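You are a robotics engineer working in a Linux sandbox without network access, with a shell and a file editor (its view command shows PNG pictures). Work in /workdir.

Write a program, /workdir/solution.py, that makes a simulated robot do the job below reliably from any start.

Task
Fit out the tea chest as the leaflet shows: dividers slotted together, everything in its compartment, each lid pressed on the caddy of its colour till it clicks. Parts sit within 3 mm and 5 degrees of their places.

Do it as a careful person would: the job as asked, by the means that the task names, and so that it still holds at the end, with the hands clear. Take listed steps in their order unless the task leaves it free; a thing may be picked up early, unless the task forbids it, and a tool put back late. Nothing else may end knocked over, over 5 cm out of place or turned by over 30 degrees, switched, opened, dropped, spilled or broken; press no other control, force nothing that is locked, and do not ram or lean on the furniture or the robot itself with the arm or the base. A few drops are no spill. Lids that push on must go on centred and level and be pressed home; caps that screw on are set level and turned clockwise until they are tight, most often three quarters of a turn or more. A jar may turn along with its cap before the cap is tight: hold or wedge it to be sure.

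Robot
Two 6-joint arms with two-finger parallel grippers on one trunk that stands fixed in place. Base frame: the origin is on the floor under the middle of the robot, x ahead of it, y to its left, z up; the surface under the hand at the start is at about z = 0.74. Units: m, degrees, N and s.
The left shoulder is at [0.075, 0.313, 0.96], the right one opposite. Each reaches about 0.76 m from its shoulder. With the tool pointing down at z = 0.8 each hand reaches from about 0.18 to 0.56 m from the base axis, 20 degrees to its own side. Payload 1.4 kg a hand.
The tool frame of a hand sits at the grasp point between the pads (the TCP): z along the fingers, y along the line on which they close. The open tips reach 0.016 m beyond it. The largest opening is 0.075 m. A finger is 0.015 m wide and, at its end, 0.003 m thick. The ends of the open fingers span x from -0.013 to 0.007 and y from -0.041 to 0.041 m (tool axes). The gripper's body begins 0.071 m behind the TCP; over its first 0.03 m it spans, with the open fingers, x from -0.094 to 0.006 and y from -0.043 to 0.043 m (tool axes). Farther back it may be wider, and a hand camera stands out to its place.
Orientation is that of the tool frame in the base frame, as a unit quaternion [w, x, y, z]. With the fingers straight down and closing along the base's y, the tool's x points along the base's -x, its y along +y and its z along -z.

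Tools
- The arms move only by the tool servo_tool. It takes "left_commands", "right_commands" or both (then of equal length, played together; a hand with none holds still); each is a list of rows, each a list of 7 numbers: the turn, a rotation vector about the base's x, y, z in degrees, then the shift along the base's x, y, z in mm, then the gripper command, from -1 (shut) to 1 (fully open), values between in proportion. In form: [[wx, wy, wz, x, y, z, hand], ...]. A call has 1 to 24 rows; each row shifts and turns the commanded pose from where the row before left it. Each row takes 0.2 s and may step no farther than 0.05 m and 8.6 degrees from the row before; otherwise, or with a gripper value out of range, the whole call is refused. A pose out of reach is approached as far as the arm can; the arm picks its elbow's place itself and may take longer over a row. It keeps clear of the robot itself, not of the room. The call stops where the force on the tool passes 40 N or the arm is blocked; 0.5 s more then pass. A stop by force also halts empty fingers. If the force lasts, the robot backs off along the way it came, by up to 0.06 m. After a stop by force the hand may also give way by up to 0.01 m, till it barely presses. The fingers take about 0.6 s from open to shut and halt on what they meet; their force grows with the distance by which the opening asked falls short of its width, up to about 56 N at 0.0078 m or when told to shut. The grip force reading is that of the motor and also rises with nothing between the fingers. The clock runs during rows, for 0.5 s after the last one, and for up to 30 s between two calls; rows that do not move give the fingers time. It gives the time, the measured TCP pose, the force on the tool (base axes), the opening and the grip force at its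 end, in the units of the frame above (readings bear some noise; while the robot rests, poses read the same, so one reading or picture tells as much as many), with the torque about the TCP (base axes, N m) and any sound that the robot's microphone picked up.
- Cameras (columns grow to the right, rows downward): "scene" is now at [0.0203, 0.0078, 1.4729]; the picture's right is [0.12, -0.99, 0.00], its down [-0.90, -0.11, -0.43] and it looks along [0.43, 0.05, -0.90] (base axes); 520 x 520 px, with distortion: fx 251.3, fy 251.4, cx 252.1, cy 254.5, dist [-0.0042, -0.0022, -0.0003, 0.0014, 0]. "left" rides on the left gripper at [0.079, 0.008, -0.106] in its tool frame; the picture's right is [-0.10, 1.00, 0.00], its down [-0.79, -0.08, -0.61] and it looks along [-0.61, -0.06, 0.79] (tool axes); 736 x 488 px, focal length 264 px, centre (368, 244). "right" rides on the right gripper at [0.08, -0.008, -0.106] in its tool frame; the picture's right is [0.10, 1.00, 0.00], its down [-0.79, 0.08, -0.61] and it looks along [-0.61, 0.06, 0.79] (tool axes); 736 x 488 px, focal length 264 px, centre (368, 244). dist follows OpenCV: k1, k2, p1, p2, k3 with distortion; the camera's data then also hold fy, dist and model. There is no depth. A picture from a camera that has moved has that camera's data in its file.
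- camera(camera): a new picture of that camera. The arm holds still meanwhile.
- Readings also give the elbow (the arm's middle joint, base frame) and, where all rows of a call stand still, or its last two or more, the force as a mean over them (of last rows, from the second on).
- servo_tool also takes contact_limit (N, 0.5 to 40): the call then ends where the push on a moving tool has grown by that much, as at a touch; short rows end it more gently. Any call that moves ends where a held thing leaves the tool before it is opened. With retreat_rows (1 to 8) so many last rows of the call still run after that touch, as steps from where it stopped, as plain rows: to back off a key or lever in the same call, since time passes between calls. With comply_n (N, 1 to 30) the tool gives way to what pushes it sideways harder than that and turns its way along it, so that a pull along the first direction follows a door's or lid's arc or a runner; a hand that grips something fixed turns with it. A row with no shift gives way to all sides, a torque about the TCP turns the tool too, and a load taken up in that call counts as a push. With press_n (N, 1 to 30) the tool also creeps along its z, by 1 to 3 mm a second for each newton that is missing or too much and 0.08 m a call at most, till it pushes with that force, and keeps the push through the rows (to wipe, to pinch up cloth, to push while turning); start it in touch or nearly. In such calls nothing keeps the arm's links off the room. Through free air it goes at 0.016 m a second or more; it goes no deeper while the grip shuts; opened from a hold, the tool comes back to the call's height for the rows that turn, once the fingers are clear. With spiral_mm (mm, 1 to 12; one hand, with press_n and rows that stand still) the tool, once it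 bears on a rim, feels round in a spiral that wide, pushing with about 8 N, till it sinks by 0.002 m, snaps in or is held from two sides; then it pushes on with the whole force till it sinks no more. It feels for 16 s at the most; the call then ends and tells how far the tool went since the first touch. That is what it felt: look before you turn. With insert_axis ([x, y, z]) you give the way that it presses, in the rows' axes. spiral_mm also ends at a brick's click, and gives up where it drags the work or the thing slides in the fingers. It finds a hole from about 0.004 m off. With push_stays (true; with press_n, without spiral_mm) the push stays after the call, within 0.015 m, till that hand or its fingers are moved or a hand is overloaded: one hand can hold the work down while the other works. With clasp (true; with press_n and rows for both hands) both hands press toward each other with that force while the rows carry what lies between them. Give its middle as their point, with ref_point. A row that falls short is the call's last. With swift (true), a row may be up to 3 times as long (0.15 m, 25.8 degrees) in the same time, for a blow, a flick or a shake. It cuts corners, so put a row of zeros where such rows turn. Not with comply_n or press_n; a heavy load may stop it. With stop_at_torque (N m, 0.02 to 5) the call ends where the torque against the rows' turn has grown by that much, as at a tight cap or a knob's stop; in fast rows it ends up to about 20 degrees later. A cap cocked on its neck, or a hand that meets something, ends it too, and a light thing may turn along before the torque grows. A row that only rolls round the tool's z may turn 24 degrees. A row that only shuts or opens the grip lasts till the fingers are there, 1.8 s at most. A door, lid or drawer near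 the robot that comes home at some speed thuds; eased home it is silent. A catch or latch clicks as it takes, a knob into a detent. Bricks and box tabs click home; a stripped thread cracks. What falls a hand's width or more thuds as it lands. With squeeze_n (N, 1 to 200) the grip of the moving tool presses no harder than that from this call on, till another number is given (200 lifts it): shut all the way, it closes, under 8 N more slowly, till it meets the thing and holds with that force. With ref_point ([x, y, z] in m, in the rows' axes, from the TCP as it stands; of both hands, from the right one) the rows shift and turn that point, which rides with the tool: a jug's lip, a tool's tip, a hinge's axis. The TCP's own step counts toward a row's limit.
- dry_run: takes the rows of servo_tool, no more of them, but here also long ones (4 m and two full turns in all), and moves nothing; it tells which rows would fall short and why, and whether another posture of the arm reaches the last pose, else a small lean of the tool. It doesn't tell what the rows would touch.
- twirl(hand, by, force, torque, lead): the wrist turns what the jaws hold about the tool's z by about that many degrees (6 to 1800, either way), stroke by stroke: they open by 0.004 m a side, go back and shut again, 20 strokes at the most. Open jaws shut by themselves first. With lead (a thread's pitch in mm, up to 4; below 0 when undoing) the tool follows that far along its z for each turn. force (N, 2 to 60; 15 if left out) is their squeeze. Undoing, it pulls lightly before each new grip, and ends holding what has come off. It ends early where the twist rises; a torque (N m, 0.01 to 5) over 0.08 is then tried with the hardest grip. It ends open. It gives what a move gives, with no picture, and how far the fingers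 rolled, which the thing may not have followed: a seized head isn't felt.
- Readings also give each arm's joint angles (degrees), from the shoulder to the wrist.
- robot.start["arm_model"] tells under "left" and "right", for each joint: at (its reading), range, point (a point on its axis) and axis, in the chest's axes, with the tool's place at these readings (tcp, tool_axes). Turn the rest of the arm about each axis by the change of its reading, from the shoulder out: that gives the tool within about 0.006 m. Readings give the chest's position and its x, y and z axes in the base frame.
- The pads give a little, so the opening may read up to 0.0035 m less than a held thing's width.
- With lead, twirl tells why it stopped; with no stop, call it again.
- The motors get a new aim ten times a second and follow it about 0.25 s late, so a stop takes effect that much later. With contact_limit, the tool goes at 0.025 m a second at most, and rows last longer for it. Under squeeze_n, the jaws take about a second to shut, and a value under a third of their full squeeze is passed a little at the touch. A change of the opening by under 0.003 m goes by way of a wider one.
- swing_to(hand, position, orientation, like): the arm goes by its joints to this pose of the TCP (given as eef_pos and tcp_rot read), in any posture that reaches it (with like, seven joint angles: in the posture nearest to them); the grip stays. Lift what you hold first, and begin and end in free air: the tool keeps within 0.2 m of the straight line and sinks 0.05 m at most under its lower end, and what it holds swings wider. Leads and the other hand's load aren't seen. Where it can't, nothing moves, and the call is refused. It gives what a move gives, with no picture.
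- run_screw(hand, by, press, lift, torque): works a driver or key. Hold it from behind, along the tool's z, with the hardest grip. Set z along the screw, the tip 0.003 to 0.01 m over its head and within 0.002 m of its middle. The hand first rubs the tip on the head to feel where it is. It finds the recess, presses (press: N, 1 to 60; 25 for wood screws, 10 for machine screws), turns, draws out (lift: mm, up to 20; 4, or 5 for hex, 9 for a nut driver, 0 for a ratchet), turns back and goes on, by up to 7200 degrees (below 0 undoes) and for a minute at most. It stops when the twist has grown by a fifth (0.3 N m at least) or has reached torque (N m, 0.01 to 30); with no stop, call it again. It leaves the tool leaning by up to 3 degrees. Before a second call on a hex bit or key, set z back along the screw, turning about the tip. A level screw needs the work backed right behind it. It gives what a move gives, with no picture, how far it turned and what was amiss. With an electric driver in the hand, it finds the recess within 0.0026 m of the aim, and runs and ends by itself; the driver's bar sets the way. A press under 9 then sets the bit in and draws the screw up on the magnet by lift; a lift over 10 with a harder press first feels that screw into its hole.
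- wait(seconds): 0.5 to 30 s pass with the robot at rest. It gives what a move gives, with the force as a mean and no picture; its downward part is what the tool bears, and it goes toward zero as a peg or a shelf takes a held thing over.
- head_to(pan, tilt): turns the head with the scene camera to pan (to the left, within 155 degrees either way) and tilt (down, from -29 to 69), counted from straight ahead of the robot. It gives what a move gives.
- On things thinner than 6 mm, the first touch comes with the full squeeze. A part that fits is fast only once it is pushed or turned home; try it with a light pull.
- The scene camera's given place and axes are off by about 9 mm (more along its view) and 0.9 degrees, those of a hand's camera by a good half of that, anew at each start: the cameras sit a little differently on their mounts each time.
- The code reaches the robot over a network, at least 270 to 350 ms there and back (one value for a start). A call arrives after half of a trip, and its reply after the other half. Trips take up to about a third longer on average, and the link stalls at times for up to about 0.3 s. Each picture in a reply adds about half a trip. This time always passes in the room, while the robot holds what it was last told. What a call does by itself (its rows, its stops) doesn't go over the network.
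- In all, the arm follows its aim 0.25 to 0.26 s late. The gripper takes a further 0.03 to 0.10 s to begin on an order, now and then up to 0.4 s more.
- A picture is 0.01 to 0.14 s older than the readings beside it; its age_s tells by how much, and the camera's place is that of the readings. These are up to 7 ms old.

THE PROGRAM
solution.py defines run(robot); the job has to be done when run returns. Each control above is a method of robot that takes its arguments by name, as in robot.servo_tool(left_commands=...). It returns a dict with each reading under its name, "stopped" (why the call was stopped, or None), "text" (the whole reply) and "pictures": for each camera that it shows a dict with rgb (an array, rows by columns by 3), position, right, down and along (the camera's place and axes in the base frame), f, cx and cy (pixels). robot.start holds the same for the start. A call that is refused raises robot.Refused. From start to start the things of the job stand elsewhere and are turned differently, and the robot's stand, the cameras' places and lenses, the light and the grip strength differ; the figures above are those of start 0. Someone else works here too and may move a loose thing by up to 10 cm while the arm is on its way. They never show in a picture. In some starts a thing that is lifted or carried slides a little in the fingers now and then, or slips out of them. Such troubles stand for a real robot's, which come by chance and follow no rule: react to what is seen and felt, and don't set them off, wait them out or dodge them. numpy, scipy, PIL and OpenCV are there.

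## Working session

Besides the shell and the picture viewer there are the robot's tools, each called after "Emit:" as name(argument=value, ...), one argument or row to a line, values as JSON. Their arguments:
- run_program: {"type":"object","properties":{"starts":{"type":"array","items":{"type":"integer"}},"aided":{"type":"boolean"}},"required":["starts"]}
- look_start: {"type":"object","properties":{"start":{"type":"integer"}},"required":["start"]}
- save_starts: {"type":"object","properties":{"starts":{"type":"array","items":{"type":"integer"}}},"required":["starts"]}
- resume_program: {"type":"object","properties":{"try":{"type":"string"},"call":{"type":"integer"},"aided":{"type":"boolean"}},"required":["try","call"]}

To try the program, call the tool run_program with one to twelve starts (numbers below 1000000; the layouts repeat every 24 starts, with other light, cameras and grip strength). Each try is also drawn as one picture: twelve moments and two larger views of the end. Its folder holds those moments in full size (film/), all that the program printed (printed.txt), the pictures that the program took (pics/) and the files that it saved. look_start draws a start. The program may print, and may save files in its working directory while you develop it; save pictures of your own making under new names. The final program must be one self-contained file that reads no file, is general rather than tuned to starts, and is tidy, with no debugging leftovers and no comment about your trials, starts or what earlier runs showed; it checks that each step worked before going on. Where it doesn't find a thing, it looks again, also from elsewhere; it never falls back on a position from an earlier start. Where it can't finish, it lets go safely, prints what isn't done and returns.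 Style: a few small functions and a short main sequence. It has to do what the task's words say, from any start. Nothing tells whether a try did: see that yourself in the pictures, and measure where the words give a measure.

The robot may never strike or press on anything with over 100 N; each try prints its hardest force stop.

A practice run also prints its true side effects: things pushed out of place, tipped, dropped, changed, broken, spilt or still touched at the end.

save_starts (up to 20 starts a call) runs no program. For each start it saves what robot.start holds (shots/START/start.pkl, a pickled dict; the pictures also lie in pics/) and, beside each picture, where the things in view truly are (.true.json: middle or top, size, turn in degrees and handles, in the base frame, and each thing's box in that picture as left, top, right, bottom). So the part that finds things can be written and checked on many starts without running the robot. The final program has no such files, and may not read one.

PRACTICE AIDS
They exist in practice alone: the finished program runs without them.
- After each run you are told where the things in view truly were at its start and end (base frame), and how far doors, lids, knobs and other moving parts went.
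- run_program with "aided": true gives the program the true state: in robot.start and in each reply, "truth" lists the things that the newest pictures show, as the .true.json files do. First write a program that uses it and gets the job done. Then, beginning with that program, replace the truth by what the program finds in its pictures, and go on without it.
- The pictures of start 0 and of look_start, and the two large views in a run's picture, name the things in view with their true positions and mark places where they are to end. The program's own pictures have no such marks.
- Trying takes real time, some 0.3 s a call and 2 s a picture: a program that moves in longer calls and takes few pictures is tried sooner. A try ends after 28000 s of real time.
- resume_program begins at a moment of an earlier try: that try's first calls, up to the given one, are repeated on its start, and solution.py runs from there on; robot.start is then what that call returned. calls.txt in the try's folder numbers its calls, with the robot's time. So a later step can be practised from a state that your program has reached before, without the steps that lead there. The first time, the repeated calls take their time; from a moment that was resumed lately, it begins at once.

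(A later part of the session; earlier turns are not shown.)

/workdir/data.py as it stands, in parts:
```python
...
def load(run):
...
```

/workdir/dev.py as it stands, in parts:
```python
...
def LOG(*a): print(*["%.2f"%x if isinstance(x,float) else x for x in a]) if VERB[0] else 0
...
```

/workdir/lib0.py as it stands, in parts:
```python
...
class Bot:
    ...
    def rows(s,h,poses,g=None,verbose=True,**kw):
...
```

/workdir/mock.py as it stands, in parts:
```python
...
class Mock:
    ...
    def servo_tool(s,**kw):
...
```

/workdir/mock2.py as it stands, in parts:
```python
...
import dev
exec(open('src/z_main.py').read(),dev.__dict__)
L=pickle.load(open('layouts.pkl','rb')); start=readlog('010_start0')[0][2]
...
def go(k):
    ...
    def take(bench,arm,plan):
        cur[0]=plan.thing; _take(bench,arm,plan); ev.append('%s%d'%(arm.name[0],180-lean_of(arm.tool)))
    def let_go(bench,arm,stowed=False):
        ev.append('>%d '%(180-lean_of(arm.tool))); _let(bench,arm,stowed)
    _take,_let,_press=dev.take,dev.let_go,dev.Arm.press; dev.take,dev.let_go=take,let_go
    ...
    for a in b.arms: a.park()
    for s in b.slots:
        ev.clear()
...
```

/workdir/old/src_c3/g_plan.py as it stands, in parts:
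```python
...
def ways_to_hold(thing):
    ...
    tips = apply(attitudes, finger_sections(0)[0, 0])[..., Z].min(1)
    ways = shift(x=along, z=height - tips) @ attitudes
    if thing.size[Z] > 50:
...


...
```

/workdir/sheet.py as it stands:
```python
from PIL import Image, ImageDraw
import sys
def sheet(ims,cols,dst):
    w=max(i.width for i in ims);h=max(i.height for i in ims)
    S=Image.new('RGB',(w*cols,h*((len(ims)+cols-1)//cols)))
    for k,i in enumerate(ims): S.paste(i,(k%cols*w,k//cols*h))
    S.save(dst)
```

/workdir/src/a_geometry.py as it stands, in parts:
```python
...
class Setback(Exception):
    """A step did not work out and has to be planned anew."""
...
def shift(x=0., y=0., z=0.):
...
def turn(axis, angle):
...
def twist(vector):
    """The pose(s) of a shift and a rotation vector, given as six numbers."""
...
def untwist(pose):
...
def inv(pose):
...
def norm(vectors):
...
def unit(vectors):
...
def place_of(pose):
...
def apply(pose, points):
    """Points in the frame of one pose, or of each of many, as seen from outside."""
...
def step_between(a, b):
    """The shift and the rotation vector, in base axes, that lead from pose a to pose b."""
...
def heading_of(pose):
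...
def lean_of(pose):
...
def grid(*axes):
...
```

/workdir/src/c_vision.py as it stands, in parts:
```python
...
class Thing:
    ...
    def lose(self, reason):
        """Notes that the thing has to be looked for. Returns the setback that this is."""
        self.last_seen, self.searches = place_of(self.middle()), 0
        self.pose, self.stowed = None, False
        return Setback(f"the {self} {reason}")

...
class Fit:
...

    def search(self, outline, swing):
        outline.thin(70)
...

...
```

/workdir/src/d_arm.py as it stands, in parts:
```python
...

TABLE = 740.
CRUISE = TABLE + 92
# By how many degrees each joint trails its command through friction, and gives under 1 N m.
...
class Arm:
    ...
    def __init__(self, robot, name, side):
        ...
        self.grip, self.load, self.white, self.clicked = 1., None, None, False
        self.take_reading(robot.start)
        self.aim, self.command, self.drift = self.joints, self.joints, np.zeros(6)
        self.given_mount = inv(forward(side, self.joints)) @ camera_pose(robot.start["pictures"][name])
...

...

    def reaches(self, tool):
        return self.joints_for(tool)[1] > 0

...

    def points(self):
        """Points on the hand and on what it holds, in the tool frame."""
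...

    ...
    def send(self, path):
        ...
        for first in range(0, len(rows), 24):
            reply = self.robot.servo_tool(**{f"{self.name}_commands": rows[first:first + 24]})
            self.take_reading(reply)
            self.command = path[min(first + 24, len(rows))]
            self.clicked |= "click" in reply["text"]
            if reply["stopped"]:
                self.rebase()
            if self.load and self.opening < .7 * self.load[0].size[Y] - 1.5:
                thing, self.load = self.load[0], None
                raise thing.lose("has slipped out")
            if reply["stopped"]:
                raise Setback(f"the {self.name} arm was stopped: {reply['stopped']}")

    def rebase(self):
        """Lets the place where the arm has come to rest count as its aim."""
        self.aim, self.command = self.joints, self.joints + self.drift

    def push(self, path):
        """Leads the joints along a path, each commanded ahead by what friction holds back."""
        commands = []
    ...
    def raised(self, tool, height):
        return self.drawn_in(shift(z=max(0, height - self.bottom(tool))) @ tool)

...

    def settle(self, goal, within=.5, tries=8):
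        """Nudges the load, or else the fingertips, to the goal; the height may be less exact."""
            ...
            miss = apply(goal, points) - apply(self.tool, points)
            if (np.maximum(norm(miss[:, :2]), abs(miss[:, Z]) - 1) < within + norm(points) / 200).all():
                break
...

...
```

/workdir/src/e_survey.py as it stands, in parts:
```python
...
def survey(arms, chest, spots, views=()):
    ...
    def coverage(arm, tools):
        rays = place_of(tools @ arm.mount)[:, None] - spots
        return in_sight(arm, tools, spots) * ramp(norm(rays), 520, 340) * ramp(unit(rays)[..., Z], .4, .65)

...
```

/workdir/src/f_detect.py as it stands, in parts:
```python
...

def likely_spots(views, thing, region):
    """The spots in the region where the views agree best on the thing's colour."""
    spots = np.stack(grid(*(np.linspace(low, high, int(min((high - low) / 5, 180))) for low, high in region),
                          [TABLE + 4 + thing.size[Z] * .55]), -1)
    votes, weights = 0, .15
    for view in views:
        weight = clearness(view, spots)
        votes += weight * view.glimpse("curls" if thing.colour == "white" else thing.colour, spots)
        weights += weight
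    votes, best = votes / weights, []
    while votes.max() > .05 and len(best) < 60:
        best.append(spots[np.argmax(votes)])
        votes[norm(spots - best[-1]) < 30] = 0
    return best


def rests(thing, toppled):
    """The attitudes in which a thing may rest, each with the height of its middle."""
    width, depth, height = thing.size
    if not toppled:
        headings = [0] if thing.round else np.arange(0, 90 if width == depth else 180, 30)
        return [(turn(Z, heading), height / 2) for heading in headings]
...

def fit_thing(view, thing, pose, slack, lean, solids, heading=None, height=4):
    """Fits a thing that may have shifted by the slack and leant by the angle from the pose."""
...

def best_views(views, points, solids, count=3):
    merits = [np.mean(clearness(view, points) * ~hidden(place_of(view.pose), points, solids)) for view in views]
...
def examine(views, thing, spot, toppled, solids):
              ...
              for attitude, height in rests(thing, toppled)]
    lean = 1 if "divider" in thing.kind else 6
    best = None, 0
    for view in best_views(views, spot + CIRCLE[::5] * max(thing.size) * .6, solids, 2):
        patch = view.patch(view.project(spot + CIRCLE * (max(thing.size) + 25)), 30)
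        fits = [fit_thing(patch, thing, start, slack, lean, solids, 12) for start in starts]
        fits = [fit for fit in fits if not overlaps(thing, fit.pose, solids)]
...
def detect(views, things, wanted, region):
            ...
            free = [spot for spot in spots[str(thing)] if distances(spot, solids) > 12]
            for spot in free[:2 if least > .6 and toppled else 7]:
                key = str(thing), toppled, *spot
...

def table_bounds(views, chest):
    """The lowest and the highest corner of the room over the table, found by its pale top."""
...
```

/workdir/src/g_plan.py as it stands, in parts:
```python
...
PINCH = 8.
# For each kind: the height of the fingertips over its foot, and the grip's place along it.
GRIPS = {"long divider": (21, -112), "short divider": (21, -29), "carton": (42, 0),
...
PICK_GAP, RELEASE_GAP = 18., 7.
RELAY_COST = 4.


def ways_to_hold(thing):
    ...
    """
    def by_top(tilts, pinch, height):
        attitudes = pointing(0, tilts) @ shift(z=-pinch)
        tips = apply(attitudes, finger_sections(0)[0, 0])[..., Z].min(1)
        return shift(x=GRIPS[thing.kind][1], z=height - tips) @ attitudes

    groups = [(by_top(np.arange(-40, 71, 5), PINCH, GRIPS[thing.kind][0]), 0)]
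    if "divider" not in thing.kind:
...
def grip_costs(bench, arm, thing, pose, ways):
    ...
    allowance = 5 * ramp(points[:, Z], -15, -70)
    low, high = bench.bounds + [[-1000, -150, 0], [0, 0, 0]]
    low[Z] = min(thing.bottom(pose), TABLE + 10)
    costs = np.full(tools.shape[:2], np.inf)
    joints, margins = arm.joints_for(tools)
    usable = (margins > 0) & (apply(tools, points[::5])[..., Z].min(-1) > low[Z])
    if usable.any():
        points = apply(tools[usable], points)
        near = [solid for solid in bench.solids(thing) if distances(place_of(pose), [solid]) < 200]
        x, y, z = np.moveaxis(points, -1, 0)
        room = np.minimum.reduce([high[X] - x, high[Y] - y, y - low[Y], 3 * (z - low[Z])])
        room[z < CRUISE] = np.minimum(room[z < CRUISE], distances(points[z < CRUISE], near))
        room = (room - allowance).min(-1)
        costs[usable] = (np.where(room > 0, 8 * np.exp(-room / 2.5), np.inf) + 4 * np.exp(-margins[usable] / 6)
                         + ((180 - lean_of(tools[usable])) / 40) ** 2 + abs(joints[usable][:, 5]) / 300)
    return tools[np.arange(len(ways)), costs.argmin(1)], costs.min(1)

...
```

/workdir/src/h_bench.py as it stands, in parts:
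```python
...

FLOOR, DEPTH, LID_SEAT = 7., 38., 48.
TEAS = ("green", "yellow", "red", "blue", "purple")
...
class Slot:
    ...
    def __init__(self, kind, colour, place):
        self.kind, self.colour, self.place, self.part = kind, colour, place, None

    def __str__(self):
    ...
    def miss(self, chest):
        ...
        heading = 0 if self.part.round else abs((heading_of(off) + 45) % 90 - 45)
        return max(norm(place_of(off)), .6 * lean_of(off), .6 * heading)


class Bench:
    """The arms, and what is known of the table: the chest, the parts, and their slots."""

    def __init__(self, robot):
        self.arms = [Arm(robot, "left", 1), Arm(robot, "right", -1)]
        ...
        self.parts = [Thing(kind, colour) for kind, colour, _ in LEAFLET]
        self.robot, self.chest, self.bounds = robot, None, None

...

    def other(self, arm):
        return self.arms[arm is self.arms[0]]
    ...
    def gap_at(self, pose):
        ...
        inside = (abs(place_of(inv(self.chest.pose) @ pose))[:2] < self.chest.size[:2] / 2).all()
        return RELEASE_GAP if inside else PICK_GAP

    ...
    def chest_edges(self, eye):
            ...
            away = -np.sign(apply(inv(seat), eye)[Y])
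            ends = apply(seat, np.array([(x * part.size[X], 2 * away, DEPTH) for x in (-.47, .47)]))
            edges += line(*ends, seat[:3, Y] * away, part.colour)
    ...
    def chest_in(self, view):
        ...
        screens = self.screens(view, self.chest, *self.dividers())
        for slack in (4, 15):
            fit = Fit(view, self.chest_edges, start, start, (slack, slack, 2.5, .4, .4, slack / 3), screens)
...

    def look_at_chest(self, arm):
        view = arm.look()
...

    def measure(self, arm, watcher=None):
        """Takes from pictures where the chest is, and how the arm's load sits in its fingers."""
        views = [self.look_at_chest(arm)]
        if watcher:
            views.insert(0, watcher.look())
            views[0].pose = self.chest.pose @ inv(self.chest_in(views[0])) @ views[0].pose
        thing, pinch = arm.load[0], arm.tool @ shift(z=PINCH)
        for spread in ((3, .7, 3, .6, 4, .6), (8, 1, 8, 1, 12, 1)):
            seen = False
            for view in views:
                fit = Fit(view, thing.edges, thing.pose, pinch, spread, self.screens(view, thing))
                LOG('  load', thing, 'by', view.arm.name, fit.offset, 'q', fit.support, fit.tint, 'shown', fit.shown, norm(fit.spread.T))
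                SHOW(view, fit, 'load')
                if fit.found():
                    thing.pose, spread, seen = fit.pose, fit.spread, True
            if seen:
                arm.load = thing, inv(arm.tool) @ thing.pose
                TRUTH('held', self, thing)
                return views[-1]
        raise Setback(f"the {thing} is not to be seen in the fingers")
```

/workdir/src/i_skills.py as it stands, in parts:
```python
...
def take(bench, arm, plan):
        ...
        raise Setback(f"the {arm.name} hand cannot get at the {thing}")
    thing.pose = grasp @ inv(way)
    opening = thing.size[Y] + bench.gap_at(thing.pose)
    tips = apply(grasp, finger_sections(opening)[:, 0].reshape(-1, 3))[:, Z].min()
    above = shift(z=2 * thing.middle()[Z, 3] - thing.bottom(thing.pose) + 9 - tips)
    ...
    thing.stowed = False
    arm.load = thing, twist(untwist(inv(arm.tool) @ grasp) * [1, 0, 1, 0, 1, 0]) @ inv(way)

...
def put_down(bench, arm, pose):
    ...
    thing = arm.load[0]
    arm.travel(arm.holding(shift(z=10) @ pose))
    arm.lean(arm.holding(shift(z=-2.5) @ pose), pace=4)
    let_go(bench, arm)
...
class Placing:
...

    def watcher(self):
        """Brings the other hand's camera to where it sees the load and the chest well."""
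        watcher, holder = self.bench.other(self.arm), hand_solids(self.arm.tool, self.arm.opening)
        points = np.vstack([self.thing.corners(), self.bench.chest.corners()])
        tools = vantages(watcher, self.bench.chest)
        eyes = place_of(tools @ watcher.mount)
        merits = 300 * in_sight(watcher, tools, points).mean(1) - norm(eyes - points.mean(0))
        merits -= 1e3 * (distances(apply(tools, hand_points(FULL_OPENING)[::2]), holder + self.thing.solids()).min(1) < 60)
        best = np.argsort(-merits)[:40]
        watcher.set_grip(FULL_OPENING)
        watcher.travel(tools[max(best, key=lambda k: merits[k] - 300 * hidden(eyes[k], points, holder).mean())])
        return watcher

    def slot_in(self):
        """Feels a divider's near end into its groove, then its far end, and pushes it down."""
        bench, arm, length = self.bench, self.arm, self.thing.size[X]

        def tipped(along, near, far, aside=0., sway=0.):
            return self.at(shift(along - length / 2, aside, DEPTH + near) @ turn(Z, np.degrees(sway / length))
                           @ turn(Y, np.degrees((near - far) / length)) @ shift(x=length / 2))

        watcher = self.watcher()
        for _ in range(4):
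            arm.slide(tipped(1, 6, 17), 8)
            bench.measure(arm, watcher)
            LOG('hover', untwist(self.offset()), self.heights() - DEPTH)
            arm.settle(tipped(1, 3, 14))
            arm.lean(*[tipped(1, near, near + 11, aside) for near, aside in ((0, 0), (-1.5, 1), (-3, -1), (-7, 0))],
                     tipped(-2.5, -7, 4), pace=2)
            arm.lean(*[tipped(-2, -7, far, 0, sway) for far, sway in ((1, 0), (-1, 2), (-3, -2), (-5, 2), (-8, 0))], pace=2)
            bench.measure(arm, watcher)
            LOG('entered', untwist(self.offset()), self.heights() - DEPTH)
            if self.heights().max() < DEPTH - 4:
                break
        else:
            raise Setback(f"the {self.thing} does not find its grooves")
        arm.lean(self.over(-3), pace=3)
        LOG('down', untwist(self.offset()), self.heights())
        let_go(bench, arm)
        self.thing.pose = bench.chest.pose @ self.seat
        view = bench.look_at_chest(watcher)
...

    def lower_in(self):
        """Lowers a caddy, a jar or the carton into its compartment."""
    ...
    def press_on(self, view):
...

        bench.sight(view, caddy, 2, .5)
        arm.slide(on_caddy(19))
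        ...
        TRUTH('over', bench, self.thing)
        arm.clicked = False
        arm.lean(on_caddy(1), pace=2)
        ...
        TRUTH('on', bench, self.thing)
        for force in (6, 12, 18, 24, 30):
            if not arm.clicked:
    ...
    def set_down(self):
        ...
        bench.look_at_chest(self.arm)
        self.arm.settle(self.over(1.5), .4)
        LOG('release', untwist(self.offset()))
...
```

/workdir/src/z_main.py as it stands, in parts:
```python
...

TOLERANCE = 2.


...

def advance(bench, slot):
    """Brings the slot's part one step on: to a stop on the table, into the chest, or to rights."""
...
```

View /workdir/v/a.png

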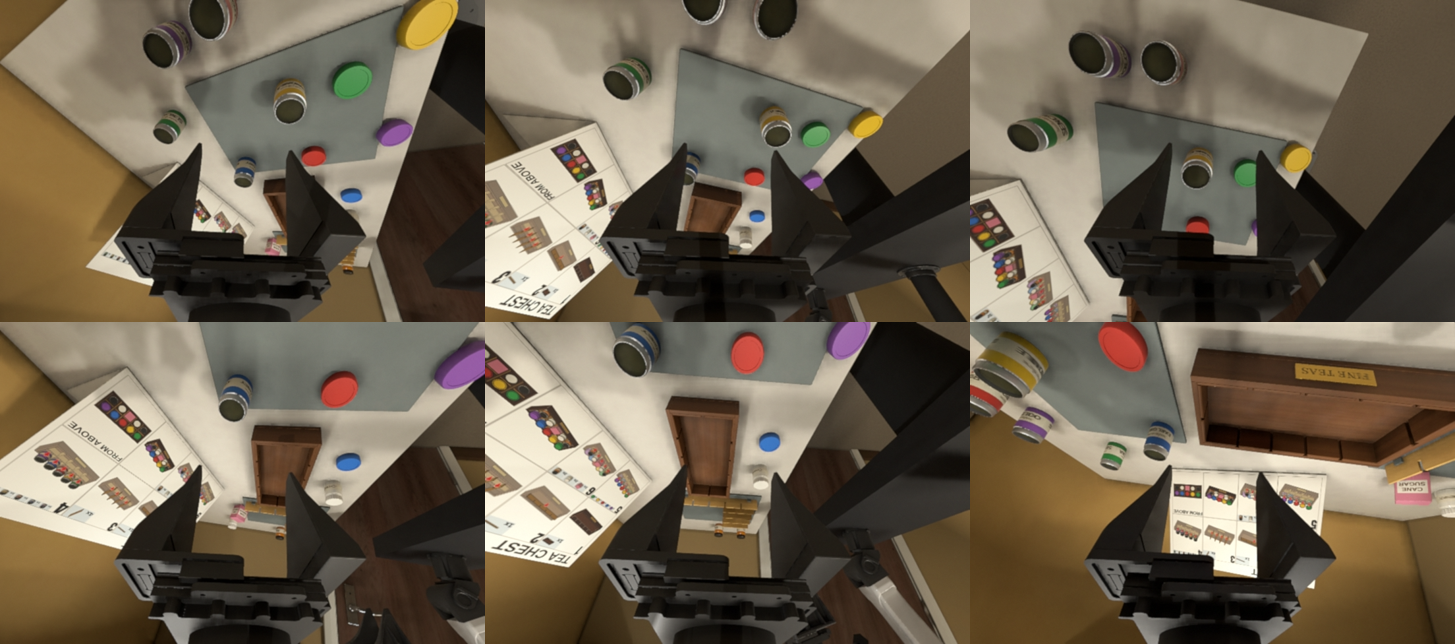

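```bash
cd /workdir && python3 - <<'E'
s=open('src/f_detect.py').read()
old=s[s.index("def likely_spots"):s.index("def rests")]
new='''def likely_spots(views, thing, region):
    """The spots in the region where the views agree best on the thing's colour."""
    spots = np.stack(grid(*(np.linspace(low, high, int(min((high - low) / 5, 180))) for low, high in region),
                          [TABLE + 4 + thing.size[Z] * .6]), -1)
    votes, weights = 0, .15
    for view in views:
        weight, points = clearness(view, spots), spots
        if thing.kind == "caddy":
            points = spots + unit((place_of(view.pose) - spots) * [1, 1, 0]) * thing.size[X] / 2
        vote = view.glimpse("curls" if thing.colour == "white" else thing.colour, points)
        if thing.kind == "caddy":
            vote *= .4 + 2 * view.glimpse("dark", spots + [0, 0, thing.size[Z] * .35])
        votes, weights = votes + weight * vote, weights + weight
    votes, best = votes / weights, []
    while votes.max() > .04 and len(best) < 60:
        best.append(spots[np.argmax(votes)])
        votes[norm(spots - best[-1]) < 30] = 0
    return best


'''
s=s.replace(old,new)
old=s[s.index("def fit_thing"):s.index("def best_views")]
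new='''def in_rack(thing, pose):
    """An upright divider stands in a rack on a mat; pictures tell little of its height."""
    return "divider" in thing.kind and lean_of(pose) < 10


def fit_thing(view, thing, pose, slack, lean, solids, heading=None, height=4):
    """Fits a thing that may have shifted by the slack and leant by the angle from the pose."""
    heading = heading or lean
    if in_rack(thing, pose):
        pose, lean, height = shift(*pose[:2, 3], TABLE + MAT) @ turn(Z, heading_of(pose)), .2, .5
    pivot = shift(*place_of(thing.middle(pose))) @ turn(Z, heading_of(pose))
    return Fit(view, thing.edges, pose, pivot, (*np.broadcast_to(slack, 2), height, lean, lean, heading), solids)


def refit(view, thing, pose, slack, solids, height=4):
    """Fits a thing anew. It counts as upright unless a lean fits clearly better."""
    leaning = fit_thing(view, thing, pose, slack, 1.5 if "divider" in thing.kind else 4, solids, height=height)
    if lean_of(pose) > 45 or "divider" in thing.kind:
        return leaning
    top = place_of(pose @ shift(z=thing.size[Z] * .75))
    level = shift(*top) @ turn(Z, heading_of(pose)) @ shift(z=-thing.size[Z] * .75)
    upright = fit_thing(view, thing, level, slack, .4, solids, 4, height)
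    return max(upright, leaning, key=lambda fit: fit.quality + .06 * (fit is upright))


'''
s=s.replace(old,new)
s=s.replace('''    lean = 1 if "divider" in thing.kind else 6
''','').replace("fit_thing(patch, thing, start, slack, lean, solids, 12)","fit_thing(patch, thing, start, slack, 6, solids, 12)")
old=s[s.index("            for spot in free[:2"):s.index("def table_bounds")]
new='''            best = None, least - .15 * (thing.kind == "long divider")
            for spot in free[:2 if least > .6 and toppled else 7]:
                key = str(thing), toppled, *spot
                if key not in results or results[key][1] and overlaps(thing, results[key][0], solids):
                    results[key] = examine(views, thing, spot, toppled, solids)
                    LOG('examine', thing, toppled, spot, results[key][1], '' if results[key][0] is None else untwist(thing.middle(results[key][0])))
                if results[key][1] > best[1] and not overlaps(thing, results[key][0], solids):
                    best = results[key]
                if best[1] > .66:
                    break
            thing.pose = best[0]


'''
s=s.replace(old,new)
open('src/f_detect.py','w').write(s)
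s=open('src/d_arm.py').read()
s=s.replace("TABLE = 740.\n","TABLE, MAT = 740., 8.\n")
open('src/d_arm.py','w').write(s)
E
cat > t7all.sh <<'E'
R=$(ls /tmp/sv_*.pkl | sed 's/.*sv_//; s/.pkl//' | grep -e "${1:-.}")
echo $R | tr ' ' '\n' | xargs -P2 -I{} sh -c 'V=1 timeout 200 python3 t7.py {} > /tmp/t7_{}.txt 2>&1'
for r in $R; do tail -1 /tmp/t7_$r.txt | cut -c1-400; done
E
timeout 570 sh t7all.sh
```

```text
008_start25 23s ['amber jar [ 7  2 -5] 0/0', 'white jar [ 0  1 -9] 0/0']
008_start29 49s ['red lid [-3  8 -4] 0/0']
008_start32 36s ['amber jar [ 7  2 -7] 0/0']
008_start39 45s []
008_start41 64s ['amber jar [ 4  6 -6] 0/0']
008_start43 27s ['blue caddy [ 4 -8 -2] 0/0', 'blue lid [11 -7 -2] 0/0', 'amber jar [ 4  5 -6] 0/0']
009_start0 34s []
009_start2 37s ['amber jar [ 10   3 -12] 3/0']
009_start5 42s ['green lid [-1 -2  1] 4/0', 'red lid [-5  8 -2] 0/0']
009_start6 40s ['green lid [ 8 -5 -4] 0/0', 'amber jar [ 9  3 -6] 0/0']
012_start0 22s ['amber jar [ 6  2 -6] 0/0']
012_start1 35s ['green lid [ 0 -2  7] 8/14', 'amber jar [ 3  7 -6] 0/0']
012_start13 34s ['yellow lid [ 2 -9 -2] 4/0', 'amber jar [-78  45   4] 0/0']
012_start2 27s ['amber jar [  7   5 -10] 0/0']
012_start22 63s ['amber jar [ 0 13 -8] 13/0', 'amber jar [ 1  8 -6] 0/0']
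012_start5 50s ['white jar [ 0  5 -8] 0/0']
012_start6 32s ['amber jar [10  3 -4] 0/0']
012_start8 47s ['green lid [  2 -10   1] 0/0', 'amber jar [ -4  -2 -11] 2/0']
```

```bash
cd /workdir && for f in /tmp/t7_*.txt; do echo $f $(grep "long divider" $f | sed -E 's/.*\] ([0-9.]+) \[.*/\1/; s/.*\] 0 $/0/' | tr '\n' ' ') / $(grep "short divider" $f | sed -E 's/.*\] ([0-9.]+) \[.*/\1/; s/.*\] 0 $/0/' | tr '\n' ' '); done; grep "amber" /tmp/t7_012_start13.txt | sed -E "s/  +/ /g; s/\[ /[/g"; python3 - <<'E'
import pickle
L=pickle.load(open('/workdir/layouts.pkl','rb'))
print([(t['name'],t['centre'],t['tilt']) for t in L[13] if 'honey' in t['name']])
E
python3 sh.py 012_start13 3 0.66 14 15 16 17 18 19
```

```text
/tmp/t7_008_start25.txt 0.72 / 0.76 0.82 0.80 0.72
/tmp/t7_008_start29.txt 0.75 / 0.72 0.85 0.60 0.60 0.61 0.60 0.79 0 0 0.86 0.86
/tmp/t7_008_start32.txt 0.76 / 0.76 0.71 0.69 0.82
/tmp/t7_008_start39.txt 0.77 / 0.67 0.73 0.71 0.73
/tmp/t7_008_start41.txt 0.43 0.43 0.43 0.44 0.43 0.44 0.74 / 0.74 0.71 0.70 0.64 0.64 0.64 0.63 0 0 0 0
/tmp/t7_008_start43.txt 0.74 / 0.74 0.73 0.77 0.83
/tmp/t7_009_start0.txt 0.64 0.69 / 0.73 0.79 0.75 0.81
/tmp/t7_009_start2.txt 0.65 0.65 0.65 0.69 / 0.70 0.68 0.71 0.68
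/tmp/t7_009_start5.txt 0.78 / 0.76 0.73 0.83 0.88
/tmp/t7_009_start6.txt 0.75 / 0.77 0.74 0.65 0.65 0.67 0.66 0 0.38 0 0.65 0.34
/tmp/t7_012_start0.txt 0.75 / 0.70 0.74 0.81 0.82
/tmp/t7_012_start1.txt 0.76 / 0.75 0.74 0.61 0.78 0.61 0.61 0.62 0 0 0.61
/tmp/t7_012_start13.txt 0.79 / 0.79 0.76 0.82 0.66 0.69
/tmp/t7_012_start2.txt 0.47 0.67 / 0.73 0.69 0.81 0.73
/tmp/t7_012_start22.txt 0.50 0.46 0.49 0.42 0.49 0.51 0.51 / 0.78 0.75 0.71 0.67
/tmp/t7_012_start5.txt 0.57 0.47 0.71 / 0.78 0.68 0.84 0.76
/tmp/t7_012_start6.txt 0.72 / 0.71 0.81 0.76 0.71
/tmp/t7_012_start8.txt 0.76 / 0.73 0.75 0.76 0.61 0.61 0.61 0.75 0 0 0 0.75 0
examine amber jar False [672.35 258.84 778.8 ] 0.74 [694.79 262.66 763.19 0.05 0.07 15.93]
examine amber jar False [596.27 296.58 778.8 ] 0.74 [610.45 305.91 772.64 0.05 0.17 -8.16]
012_start13 34s ['yellow lid [2 -9 -2] 4/0', 'amber jar [-78 45 4] 0/0']
[('honey jar', [0.679, 0.266, 0.769], 0)]
```

View /workdir/v/a.png

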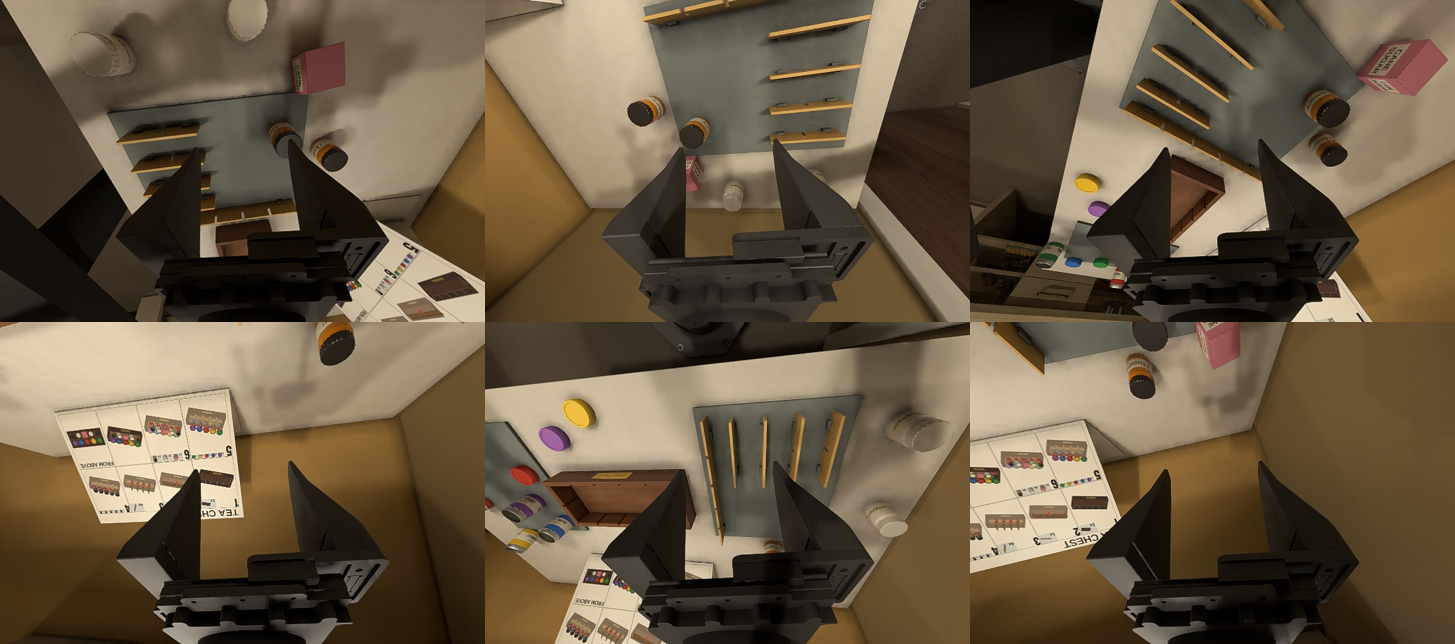

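```bash
cd /workdir && python3 - <<'E'
def sub(f,*pairs):
    s=open(f).read()
    for a,b in zip(pairs[::2],pairs[1::2]):
        if isinstance(a,tuple):
            i=s.index(a[0]); j=s.index(a[1],i) if a[1] else len(s); s=s[:i]+b+s[j:]
        else:
            assert s.count(a)==1,(f,a,s.count(a)); s=s.replace(a,b)
    open(f,'w').write(s)
open('ed.py','w').write('''def sub(f,*pairs):
    s=open(f).read()
    for a,b in zip(pairs[::2],pairs[1::2]):
        if isinstance(a,tuple):
            i=s.index(a[0]); j=s.index(a[1],i) if a[1] else len(s); s=s[:i]+b+s[j:]
        else:
            assert s.count(a)==1,(f,a,s.count(a)); s=s.replace(a,b)
    open(f,'w').write(s)
''')
sub('src/c_vision.py',
'''        self.last_seen, self.searches = place_of(self.middle()), 0
''','''        if self.pose is not None:
            self.last_seen, self.searches = place_of(self.middle()), 0
''')
sub('src/d_arm.py',
"        self.take_reading(robot.start)\n","        self.tried = []\n        self.take_reading(robot.start)\n",
("    def reaches(","    def points("),'''    def drawn_in(self, tool, margin=0):
        """The pose, drawn toward the shoulder as far as it takes to reach it with the margin."""
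        inward = unit((shoulder(self.side) - place_of(tool)) * [1, 1, 0])
        poses = shift(*np.outer(inward, np.arange(0, 150, 2))) @ tool
        margins = self.joints_for(poses)[1]
        return poses[np.argmax(margins > (margin if margins.max() > margin else 0))]

    def staleness(self, tools):
        """How much each of the poses is like one that has been tried for the same part."""
        return sum(np.exp(-norm(step_between(tools, tried) / [40, 40, 40, 25, 25, 25]) ** 2) for tried in self.tried)

''',
("            reply = self.robot.servo_tool(","    def rebase("),'''            try:
                reply = self.robot.servo_tool(**{f"{self.name}_commands": rows[first:first + 24]})
            except self.robot.Refused as refusal:
                self.rebase()
                raise Setback(f"a move of the {self.name} arm was refused: {refusal}")
            self.take_reading(reply)
            self.command = path[min(first + 24, len(rows))]
            self.clicked |= "snap" in reply["text"] or "click" in reply["text"]
            trouble = reply["stopped"] or "out of reach" in reply["text"] and "out of reach"
            if trouble:
                self.rebase()
            if self.load and self.opening < .7 * self.load[0].size[Y] - 1.5:
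                thing, self.load = self.load[0], None
                raise thing.lose("has slipped out")
            if trouble:
                raise Setback(f"the {self.name} arm fell short: {trouble}")

''',
"return self.drawn_in(shift(z=max(0, height - self.bottom(tool))) @ tool)","return self.drawn_in(shift(z=max(0, height - self.bottom(tool))) @ tool, 6)",
"def settle(self, goal, within=.5, tries=8):","def settle(self, goal, within=.7, tries=6):",
"abs(miss[:, Z]) - 1) < within","abs(miss[:, Z]) - 1.3) < within",
)
sub('src/e_survey.py',
"return in_sight(arm, tools, spots) * ramp(norm(rays), 520, 340) * ramp(unit(rays)[..., Z], .4, .65)",
"steepness = unit(rays)[..., Z]\n        return (in_sight(arm, tools, spots) * ramp(norm(rays), 520, 340)\n                * ramp(steepness, .4, .65) * ramp(steepness, 1.02, .94))")
sub('src/g_plan.py',
("# For each kind: the height","PICK_GAP"),'''# For each kind: the height of the fingertips over its foot, and the places along it to grip.
GRIPS = {"long divider": (22, (0, -56, -112)), "short divider": (22, (-29,)), "carton": (42, (0,)),
         "caddy": (41, (0,)), "jar": (43, (0,)), "lid": (2.5, (0,))}
''',
"    def by_top(tilts, pinch, height):","    def by_top(tilts, pinch, height, along=0):",
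"shift(x=GRIPS[thing.kind][1], z=height - tips)","shift(x=along, z=height - tips)",
"    groups = [(by_top(np.arange(-40, 71, 5), PINCH, GRIPS[thing.kind][0]), 0)]",
"    height, places = GRIPS[thing.kind]\n    groups = [(by_top(np.arange(-40, 71, 5), PINCH, height, along), rank) for rank, along in enumerate(places)]",
"    low, high = bench.bounds + [[-1000, -150, 0], [0, 0, 0]]\n    low[Z] = min(thing.bottom(pose), TABLE + 10)\n",
"    low, high = (CHEST_FRONT, bench.bounds[0, Y] - 150, min(thing.bottom(pose), TABLE + 10)), bench.bounds[1]\n    parked = place_of(bench.other(arm).tool_at(PARKED))\n".replace("CHEST_FRONT","BODY_FRONT"),
"RELAY_COST = 4.\n","RELAY_COST = 4.\nBODY_FRONT = 170.\n",
"    if usable.any():\n","    usable &= norm((place_of(tools) - parked)[..., :2]) > 180\n    if usable.any():\n",
"[high[X] - x, high[Y] - y,","[high[X] - x, x - low[X], high[Y] - y,",
("        costs[usable] = (","    return tools[np"),'''        costs[usable] = (np.where(room > 0, 8 * np.exp(-room / 2.5), np.inf) + 8 * np.exp(-margins[usable] / 5)
                         + ((180 - lean_of(tools[usable])) / 40) ** 2 + abs(joints[usable][:, 5]) / 300
                         + 1.5 * arm.staleness(tools[usable]))
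''')
sub('src/h_bench.py',
"FLOOR, DEPTH, LID_SEAT = 7., 38., 48.","FLOOR, DEPTH, LID_SEAT = 7.7, 37.7, 50.\nTOLERANCE = 2.\nIN_PLANE = np.array([1, 0, 1, 0, 1, 0])",
"self.kind, self.colour, self.place, self.part = kind, colour, place, None",
"self.kind, self.colour, self.place, self.part = kind, colour, place, None\n        self.tries = self.amendments = 0",
'''.6 * lean_of(off), .6 * heading)
''','''.6 * lean_of(off), .6 * heading)

    def done(self, chest):
        """Whether the part sits well enough. A caddy is centred when it gets its lid."""
        allowed = TOLERANCE + self.amendments / 3 + 3 * (self.kind == "caddy")
        return self.filled() and self.miss(chest) < allowed
''',
"self.robot, self.chest, self.bounds = robot, None, None","self.robot, self.chest, self.bounds, self.chest_lost = robot, None, None, False",
("    def search(","    def other("),'''    def clear_view(self):
        for arm in self.arms:
            if not arm.load:
                arm.set_grip(FULL_OPENING)
            arm.park()

    def search(self, thing):
        """Looks for a thing around where it was last seen, or else for all loose ones anew."""
        spots, region, wanted = table_spots(self.chest), self.region(), [thing]
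        if thing.last_seen is not None and thing.searches % 2 == 0:
            spots = spots[norm((spots - thing.last_seen)[:, :2]) < 140]
            region = np.clip(thing.last_seen[:2] + [[-180], [180]], *region)
        else:
            wanted = [part for part in self.parts if not part.stowed]
        thing.searches += 1
        self.clear_view()
        views = survey(self.arms, self.chest, spots)
        for part in wanted:
            part.pose = None
        detect(views, [self.chest] + self.parts, wanted, region.T)
        LOG('search', thing, None if thing.pose is None else untwist(thing.pose))
        if thing.pose is None:
            raise Setback(f"the {thing} is not to be seen")

    def search_chest(self):
        self.clear_view()
        self.set_chest(find_chest(self.robot).pose)
        self.chest_lost = False

''',
"DEPTH) for x in (-.47, .47)]))","part.size[Z]) for x in (-.47, .47)]))",
("        for slack in (4, 15):","    def look_at_chest"),'''        for slack in (4, 12, 30):
            fit = Fit(view, self.chest_edges, start, start, (slack, slack, 2.5, .6, .6, slack / 4), screens)
            LOG('  chest', view.arm.name, fit.offset, 'q', fit.quality, 'shown', fit.shown, norm(fit.spread.T))
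            SHOW(view, fit, 'chest')
            if fit.quality > .6:
                return fit.pose
        self.chest_lost = True
        raise Setback("the chest is not where it was")

''',
("    def measure(",None),'''    def measure(self, arm, watcher=None):
        """Takes from pictures where the chest is, and how the arm's load sits in its fingers.

        A watcher's side view adds how the load has slid and turned between the pads.
        """
        view, thing = self.look_at_chest(arm), arm.load[0]
        start, pinch = arm.tool @ twist(untwist(arm.load[1]) * IN_PLANE), arm.tool @ shift(z=PINCH)
        if watcher:
            side = watcher.look()
            side.pose = self.chest.pose @ inv(self.chest_in(side)) @ side.pose
        for spread in ((3, .7, 3, .6, 4, .6), (8, 1, 8, 1, 12, 1)):
            fit = Fit(view, thing.edges, start, pinch, spread, self.screens(view, thing))
            LOG('  load', thing, fit.offset, 'q', fit.support, fit.tint, 'shown', fit.shown, norm(fit.spread.T))
            SHOW(view, fit, 'load')
            if watcher:
                fit = Fit(side, thing.edges, fit.pose if fit.found() else start, pinch,
                          spread * IN_PLANE + .01, self.screens(side, thing))
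                LOG('  side', thing, fit.offset, 'q', fit.support, fit.tint, 'shown', fit.shown, norm(fit.spread.T))
                SHOW(side, fit, 'load')
            if fit.found():
                thing.pose, arm.load = fit.pose, (thing, inv(arm.tool) @ fit.pose)
                TRUTH('held', self, thing)
                return view
        raise Setback(f"the {thing} is not to be seen in the fingers")
''')
sub('src/i_skills.py',
"    thing.pose = grasp @ inv(way)\n","    thing.pose = grasp @ inv(way)\n    arm.tried.append(grasp)\n",
"* [1, 0, 1, 0, 1, 0])","* IN_PLANE)",
"    arm.travel(arm.holding(shift(z=10) @ pose))\n","    arm.tried.append(arm.holding(pose))\n    arm.travel(arm.holding(shift(z=10) @ pose))\n",
("    def watcher(","    def lower_in"),'''    def watcher(self):
        """Brings the other hand's camera to where it sees the load from the side, and the chest."""
        watcher, holder = self.bench.other(self.arm), hand_solids(self.arm.tool, self.arm.opening)
        points = np.vstack([self.thing.corners(), self.bench.chest.corners()])
        tools = vantages(watcher, self.bench.chest)
        eyes = place_of(tools @ watcher.mount)
        rays = apply(inv(self.thing.middle(self.bench.chest.pose @ self.seat @ shift(z=DEPTH))), eyes)
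        merits = 400 * in_sight(watcher, tools, points).mean(1) - norm(rays) + 250 * np.minimum(abs(unit(rays)[:, Y]), .7)
        merits -= 1e3 * (distances(apply(tools, hand_points(FULL_OPENING)[::2]), holder + self.thing.solids()).min(1) < 60)
        merits -= 100 * watcher.staleness(tools)
        best = np.argsort(-merits)[:40]
        watcher.tried.append(tools[max(best, key=lambda k: merits[k] - 400 * hidden(eyes[k], points, holder).mean())])
        watcher.set_grip(FULL_OPENING)
        watcher.travel(watcher.tried[-1])
        return watcher

    def enter(self, watcher):
        """Lines a divider up over its grooves and dips it, aiming a little aside if it is caught."""
        along = 0
        for near, far in ((0, 0), (0, 0), (1.5, -1.5), (-1.5, 1.5), (1.5, 1.5), (-1.5, -1.5)):
            aim = shift(along, (near + far) / 2) @ turn(Z, np.degrees((far - near) / self.thing.size[X]))
            self.arm.slide(self.at(aim @ shift(z=DEPTH + 6)), 8)
            self.bench.measure(self.arm, watcher)
            LOG('hover', untwist(self.offset()), self.heights() - DEPTH)
            self.arm.settle(self.at(aim @ shift(z=DEPTH + 4)), .5)
            LOG('aimed', untwist(inv(aim) @ self.offset()), along, near, far)
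            self.arm.lean(self.at(aim @ shift(z=DEPTH - 10)), pace=7)
            self.bench.measure(self.arm, watcher)
            LOG('entered', untwist(self.offset()), self.heights() - DEPTH)
            caught = self.heights() > DEPTH - 3
            if not caught.any():
                return
            along = np.clip(self.offset()[X, 3], -.5, .5) + caught @ [.8, -.8] if caught.sum() == 1 else -along
        raise Setback(f"the {self.thing} does not find its grooves")

    def slot_in(self):
        """Enters a divider in its grooves, pushes it home, and looks at it once it is let go."""
        bench, arm, watcher = self.bench, self.arm, self.watcher()
        self.enter(watcher)
        for along, aside in ((0, 0), (2, 0), (-2, 0), (0, 2), (0, -2)):
            arm.lean(self.at(shift(along, aside, -3)), pace=3)
            bench.measure(arm, watcher)
            LOG('down', untwist(self.offset()), self.heights())
            if self.heights().max() < 2:
                break
        else:
            raise Setback(f"the {self.thing} does not go down")
        let_go(bench, arm)
        view = bench.look_at_chest(watcher)
        seated = self.thing.pose = bench.chest.pose @ self.seat
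        fit = Fit(view, self.thing.edges, seated, self.thing.middle(), (.5, .1, 3, .1, 2, .1), bench.screens(view, self.thing))
        SHOW(view, fit, 'seated')
        self.thing.pose = fit.pose
        LOG('seated', untwist(self.offset()), self.heights(), fit.quality, fit.shown)
        if not fit.found():
            raise self.thing.lose("is not in its grooves")
        if self.heights().max() > 2.5:
            raise Setback(f"the {self.thing} has not gone home")
        self.thing.pose, self.thing.stowed = seated, True

''',
("        bench.sight(view, caddy, 2, .5)","        arm.clicked = False"),'''        fit = refit(view, caddy, caddy.pose, 2, bench.screens(view, caddy), .5)
        LOG('  caddy', step_between(caddy.pose, fit.pose), 'q', fit.support, fit.tint, 'shown', fit.shown)
        SHOW(view, fit, 'caddy')
        if fit.found():
            caddy.pose = fit.pose
        arm.slide(on_caddy(18))
        bench.measure(arm)
        arm.settle(on_caddy(14), .5)
        TRUTH('over', bench, self.thing)
''',
"for force in (6, 12, 18, 24, 30):","for force in (6, 12, 17, 22):",
"self.arm.settle(self.over(1.5), .4)","self.arm.settle(self.over(1.5), .5)",
)
sub('src/z_main.py',
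"TOLERANCE = 2.\n","TRIES = 12\n",
("def advance(",None),'''def carry(bench, arm, plan, slot):
    """Carries the load over the chest, if it can go there. Gives its destination and a picture."""
    for _ in range(3):
        pose, final = plan.destination(arm)
        if not final:
            return pose, None
        over = arm.raised(arm.holding(pose), CRUISE)
        arm.travel(over)
        view = bench.measure(arm)
        plan.poses[0] = bench.chest.pose @ slot.place
        pose, final = plan.destination(arm)
        if final and norm(step_between(over, arm.raised(arm.holding(pose), CRUISE))) < 25:
            return pose, view
    raise Setback(f"the {plan.thing} cannot be brought over its place")


def advance(bench, slot):
    """Brings the slot's part one step on: to a stop on the table, into the chest, or to rights."""
    if bench.chest_lost:
        bench.search_chest()
    arm, amending = next((arm for arm in bench.arms if arm.load), None), slot.filled()
    if arm:
        plan = Plan(bench, arm.load[0], bench.chest.pose @ slot.place)
    else:
        arm, plan = choose(bench, slot)
        take(bench, arm, plan)
    slot.amendments += amending
    pose, view = (plan.destination(arm)[0], None) if amending else carry(bench, arm, plan, slot)
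    LOG('destination', view is not None, untwist(pose), 'tilt', 180 - lean_of(arm.holding(pose)), 'margin', arm.joints_for(arm.holding(pose))[1])
    if not view and not amending:
        return put_down(bench, arm, pose)
    slot.part = plan.thing
    placing = Placing(bench, arm, slot.place @ turn(Z, heading_of(inv(plan.poses[0]) @ pose)))
    if "divider" in slot.kind:
        return placing.slot_in()
    if not amending:
        placing.press_on(view) if slot.kind == "lid" else placing.lower_in()
    placing.set_down()


def attempt(step, *arguments):
    """Takes a step, and tells whether it went through."""
    try:
        step(*arguments)
    except Setback as setback:
        LOG('SETBACK', setback)
        print(f"Setback: {setback}.")
        return False
    return True


def fill(bench, slot):
    """Works on a slot till its part sits well. Tells whether it does."""
    for arm in bench.arms:
        arm.tried = []
    while not slot.done(bench.chest) and slot.tries < TRIES:
        slot.tries += 1
        attempt(advance, bench, slot)
    LOG('DONE' if slot.done(bench.chest) else 'FAILED', slot, slot.tries, slot.filled() and slot.miss(bench.chest))
    return slot.done(bench.chest)


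def withdraw(bench, arm):
    """Puts down what the hand still holds, and takes the hand away."""
    if arm.load:
        thing = arm.load[0]
        stops = stops_for(bench, thing) or [thing.pose]
        options = [grip_costs(bench, arm, thing, stop, inv(arm.load[1])[None]) for stop in stops]
        put_down(bench, arm, min(options, key=lambda option: option[1][0])[0][0] @ arm.load[1])
    arm.park()


def run(robot):
    bench = Bench(robot)
    if any(attempt(bench.get_to_know) for _ in range(3)):
        for slot in MODE(bench.slots):
            if not fill(bench, slot) and "divider" in slot.kind:
                break
            for arm in bench.arms:
                if arm.load:
                    attempt(withdraw, bench, arm)
    for arm in bench.arms:
        any(attempt(withdraw, bench, arm) for _ in range(3))
    for slot in bench.slots:
        if not slot.done(bench.chest):
            print(f"Not done: the {slot}.")
''')
E
sed -i 's/^    return slots\[5:8\].*/    return slots[5:] if n and n[0] in (0, 1) else slots/' zdev.py
sh mk.sh && (timeout 280 python3 mock2.py 0 1 2 3 4 5 & timeout 280 python3 mock2.py 6 7 8 9 10 11; wait) 2>&1 | cut -c1-520
```

```text
6 [ 564. -117.] wolo:r29>29 wosh:r29>29 wosh:r44>44 wosh:l39>39 wosh:l29>29 grca:r49>49,l34>34 yeca:r29>29 reca:r29>29 blca:r19>19 puca:r19>19 grli:r34>34 pica:l9>9,r14>14 amja:l4>4,r14>14 whja:l44>44,r19>19 whja:l64>64,r19>19 amja:l49>49,l24>24 calls 253 pics 128 rows 1929 cpu 59
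0 [514.  33.] wolo:l19>19 wosh:l24>24 wosh:l14>14 wosh:l9>9 wosh:l4>4 grca:r24>24,l14>14 yeca:r4>4,l14>14 reca:r29>29 blca:r64>64,r24>24 puca:r19>19 grli:r0>0,l14>14 pica:l9>9 amja:l24>24 whja:l19>19 whja:l44>44,l19>19 amja:l54>54,l4>4 calls 249 pics 128 rows 1816 cpu 63
7 [ 514. -117.] wolo:r29>29 wosh:r24>24 wosh:r39>39 wosh:l29>29 wosh:l19>19 grca:r24>24 yeca:r44>44,r19>19 reca:r29>29 blca:r19>19 puca:r19>19 grli:r24>24 pica:l24>24,r4>4 amja:l0>0,r4>4 whja:l39>39,r19>19 whja:l49>49,r10>10 amja:l19>19 calls 244 pics 126 rows 1838 cpu 53
1 [514. -67.] wolo:l29>29 wosh:r39>39 wosh:l29>29 wosh:l19>19 wosh:l14>14 grca:r29>29 yeca:r24>24 reca:r59>59,r19>19 blca:r24>24 puca:r19>19 grli:r29>29 pica:l20>20,r9>9 amja:l34>34,r4>4 whja:l29>29 whja:l19>19 amja:l44>45,l19>19 calls 231 pics 124 rows 1709 cpu 58
8 [ 514. -117.] wolo:r29>29 wosh:r24>24 wosh:r39>39 wosh:l29>29 wosh:l19>19 grca:r24>24 yeca:r71>71,r19>19 reca:r14>14 blca:r44>44,r9>9 puca:r29>29 grli:r34>34 yeli:r19>19 reli:r14>14 blli:r9>9 pica:l44>44,r4>4 amja:l0>0,r4>4 whja:l4>4,r9>9 whja:l24>24 amja:r34>34 calls 274 pics 144 rows 2019 cpu 67
2 [ 514. -117.] wolo:r29>29 wosh:r24>24 wosh:r39>39 wosh:l29>29 wosh:l19>19 grca:r71>71,l24>24 yeca:r19>19 reca:r34>34 blca:r19>19 puca:r44>44,r19>19 grli:r24>24 pica:l9>9,r4>4 amja:l4>4,r4>4 whja:l5>5,r19>19 whja:l24>24 amja:l44>44,l19>19 calls 251 pics 128 rows 1874 cpu 59
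3 [514.  33.] wolo:l19>19 wosh:l24>24 wosh:l14>14 wosh:l9>9 wosh:l4>4 grca:r24>24,l14>14 yeca:r34>34 reca:r29>29 blca:r59>59,r24>24 puca:r19>19 grli:r0>0,l14>14 yeli:r34>34 pica:l39>39,l9>9 amja:l24>24 whja:l19>19 amja:l4>4 calls 231 pics 124 rows 1695 cpu 49
9 [514.  33.] wolo:l19>19 wosh:l24>24 wosh:l14>14 wosh:l9>9 wosh:l4>4 grca:r14>14,l14>14 yeca:r49>49,l14>14 reca:r44>44,l19>19 blca:r39>39,r24>24 puca:r19>19 grli:l14>14 pica:l19>19 amja:l24>24 whja:l19>19 whja:l54>54,l19>19 amja:l39>39,l4>4 calls 250 pics 128 rows 1846 cpu 57
```

```bash
cd /workdir && python3 - <<'E'
from ed import sub
sub('mock2.py',"ev.append('%s%d'%(arm.name[0],180-lean_of(arm.tool)))","ev.append('%s%d(%d%s)'%(arm.name[0],180-lean_of(arm.tool),arm.joints_for(arm.tool)[1],'@%d'%inv(arm.load[1])[0,3] if 'long' in plan.thing.kind else ''))",
"ev.append('>%d '%(180-lean_of(arm.tool)))","ev.append('>%d(%d) '%(180-lean_of(arm.tool),arm.joints_for(arm.tool)[1]))",
"for s in b.slots:","for s in b.slots[:int(os.environ.get('N',20))]:")
E
(N=5 timeout 280 python3 mock2.py 0 1 2 4 5 & N=5 timeout 280 python3 mock2.py 6 10 11 12 14 22; wait) 2>&1 | cut -c1-520
```

```text
0 [514.  33.] wolo:l19(63@-2)>19(24) wosh:l24(34)>24(29) wosh:l14(46)>14(30) wosh:l9(54)>9(33) wosh:l4(50)>4(31) calls 66 pics 50 rows 559 cpu 4
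6 [ 564. -117.] wolo:r29(13@-60)>29(26) wosh:r29(11)>29(73) wosh:r44(4)>44(61) wosh:l39(30)>39(15) wosh:l29(42)>29(21) calls 66 pics 50 rows 571 cpu 4
1 [514. -67.] wolo:l29(51@-60)>29(27) wosh:r39(13)>39(53) wosh:l29(28)>29(13) wosh:l19(40)>19(20) wosh:l14(47)>14(36) calls 65 pics 50 rows 550 cpu 4
10 [514.  33.] wolo:l19(63@-2)>19(24) wosh:l24(34)>24(29) wosh:l14(46)>14(30) wosh:l9(54)>9(33) wosh:l4(50)>4(31) calls 66 pics 50 rows 554 cpu 4
11 [514.  33.] wolo:l19(63@-2)>19(24) wosh:l24(34)>24(29) wosh:l14(46)>14(30) wosh:l9(54)>9(33) wosh:l4(50)>4(31) calls 66 pics 50 rows 549 cpu 3
2 [ 514. -117.] wolo:r29(9@-4)>29(41) wosh:r24(24)>24(66) wosh:r39(13)>39(54) wosh:l29(28)>29(17) wosh:l19(41)>19(24) calls 67 pics 50 rows 562 cpu 4
12 [514. -67.] wolo:l29(51@-60)>29(27) wosh:r39(13)>39(53) wosh:l29(28)>29(13) wosh:l19(40)>19(20) wosh:l14(47)>14(36) calls 65 pics 50 rows 538 cpu 4
4 [514. -67.] wolo:l29(51@-60)>29(27) wosh:r39(13)>39(53) wosh:l29(28)>29(13) wosh:l19(40)>19(20) wosh:l14(47)>14(36) calls 65 pics 50 rows 538 cpu 4
14 [514.  33.] wolo:l19(63@-2)>19(24) wosh:l24(34)>24(29) wosh:l14(46)>14(30) wosh:l9(54)>9(33) wosh:l4(50)>4(31) calls 66 pics 50 rows 543 cpu 3
5 [514. 133.] wolo:l4(37@0)>4(26) wosh:l9(54)>9(32) wosh:l4(50)>4(29) wosh:l4(47)>4(34) wosh:l4(42)>4(37) calls 66 pics 50 rows 558 cpu 3
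22 [514. 133.] wolo:l4(37@0)>4(26) wosh:l9(54)>9(32) wosh:l4(50)>4(29) wosh:l4(47)>4(34) wosh:l4(42)>4(37) calls 66 pics 50 rows 558 cpu 3
```

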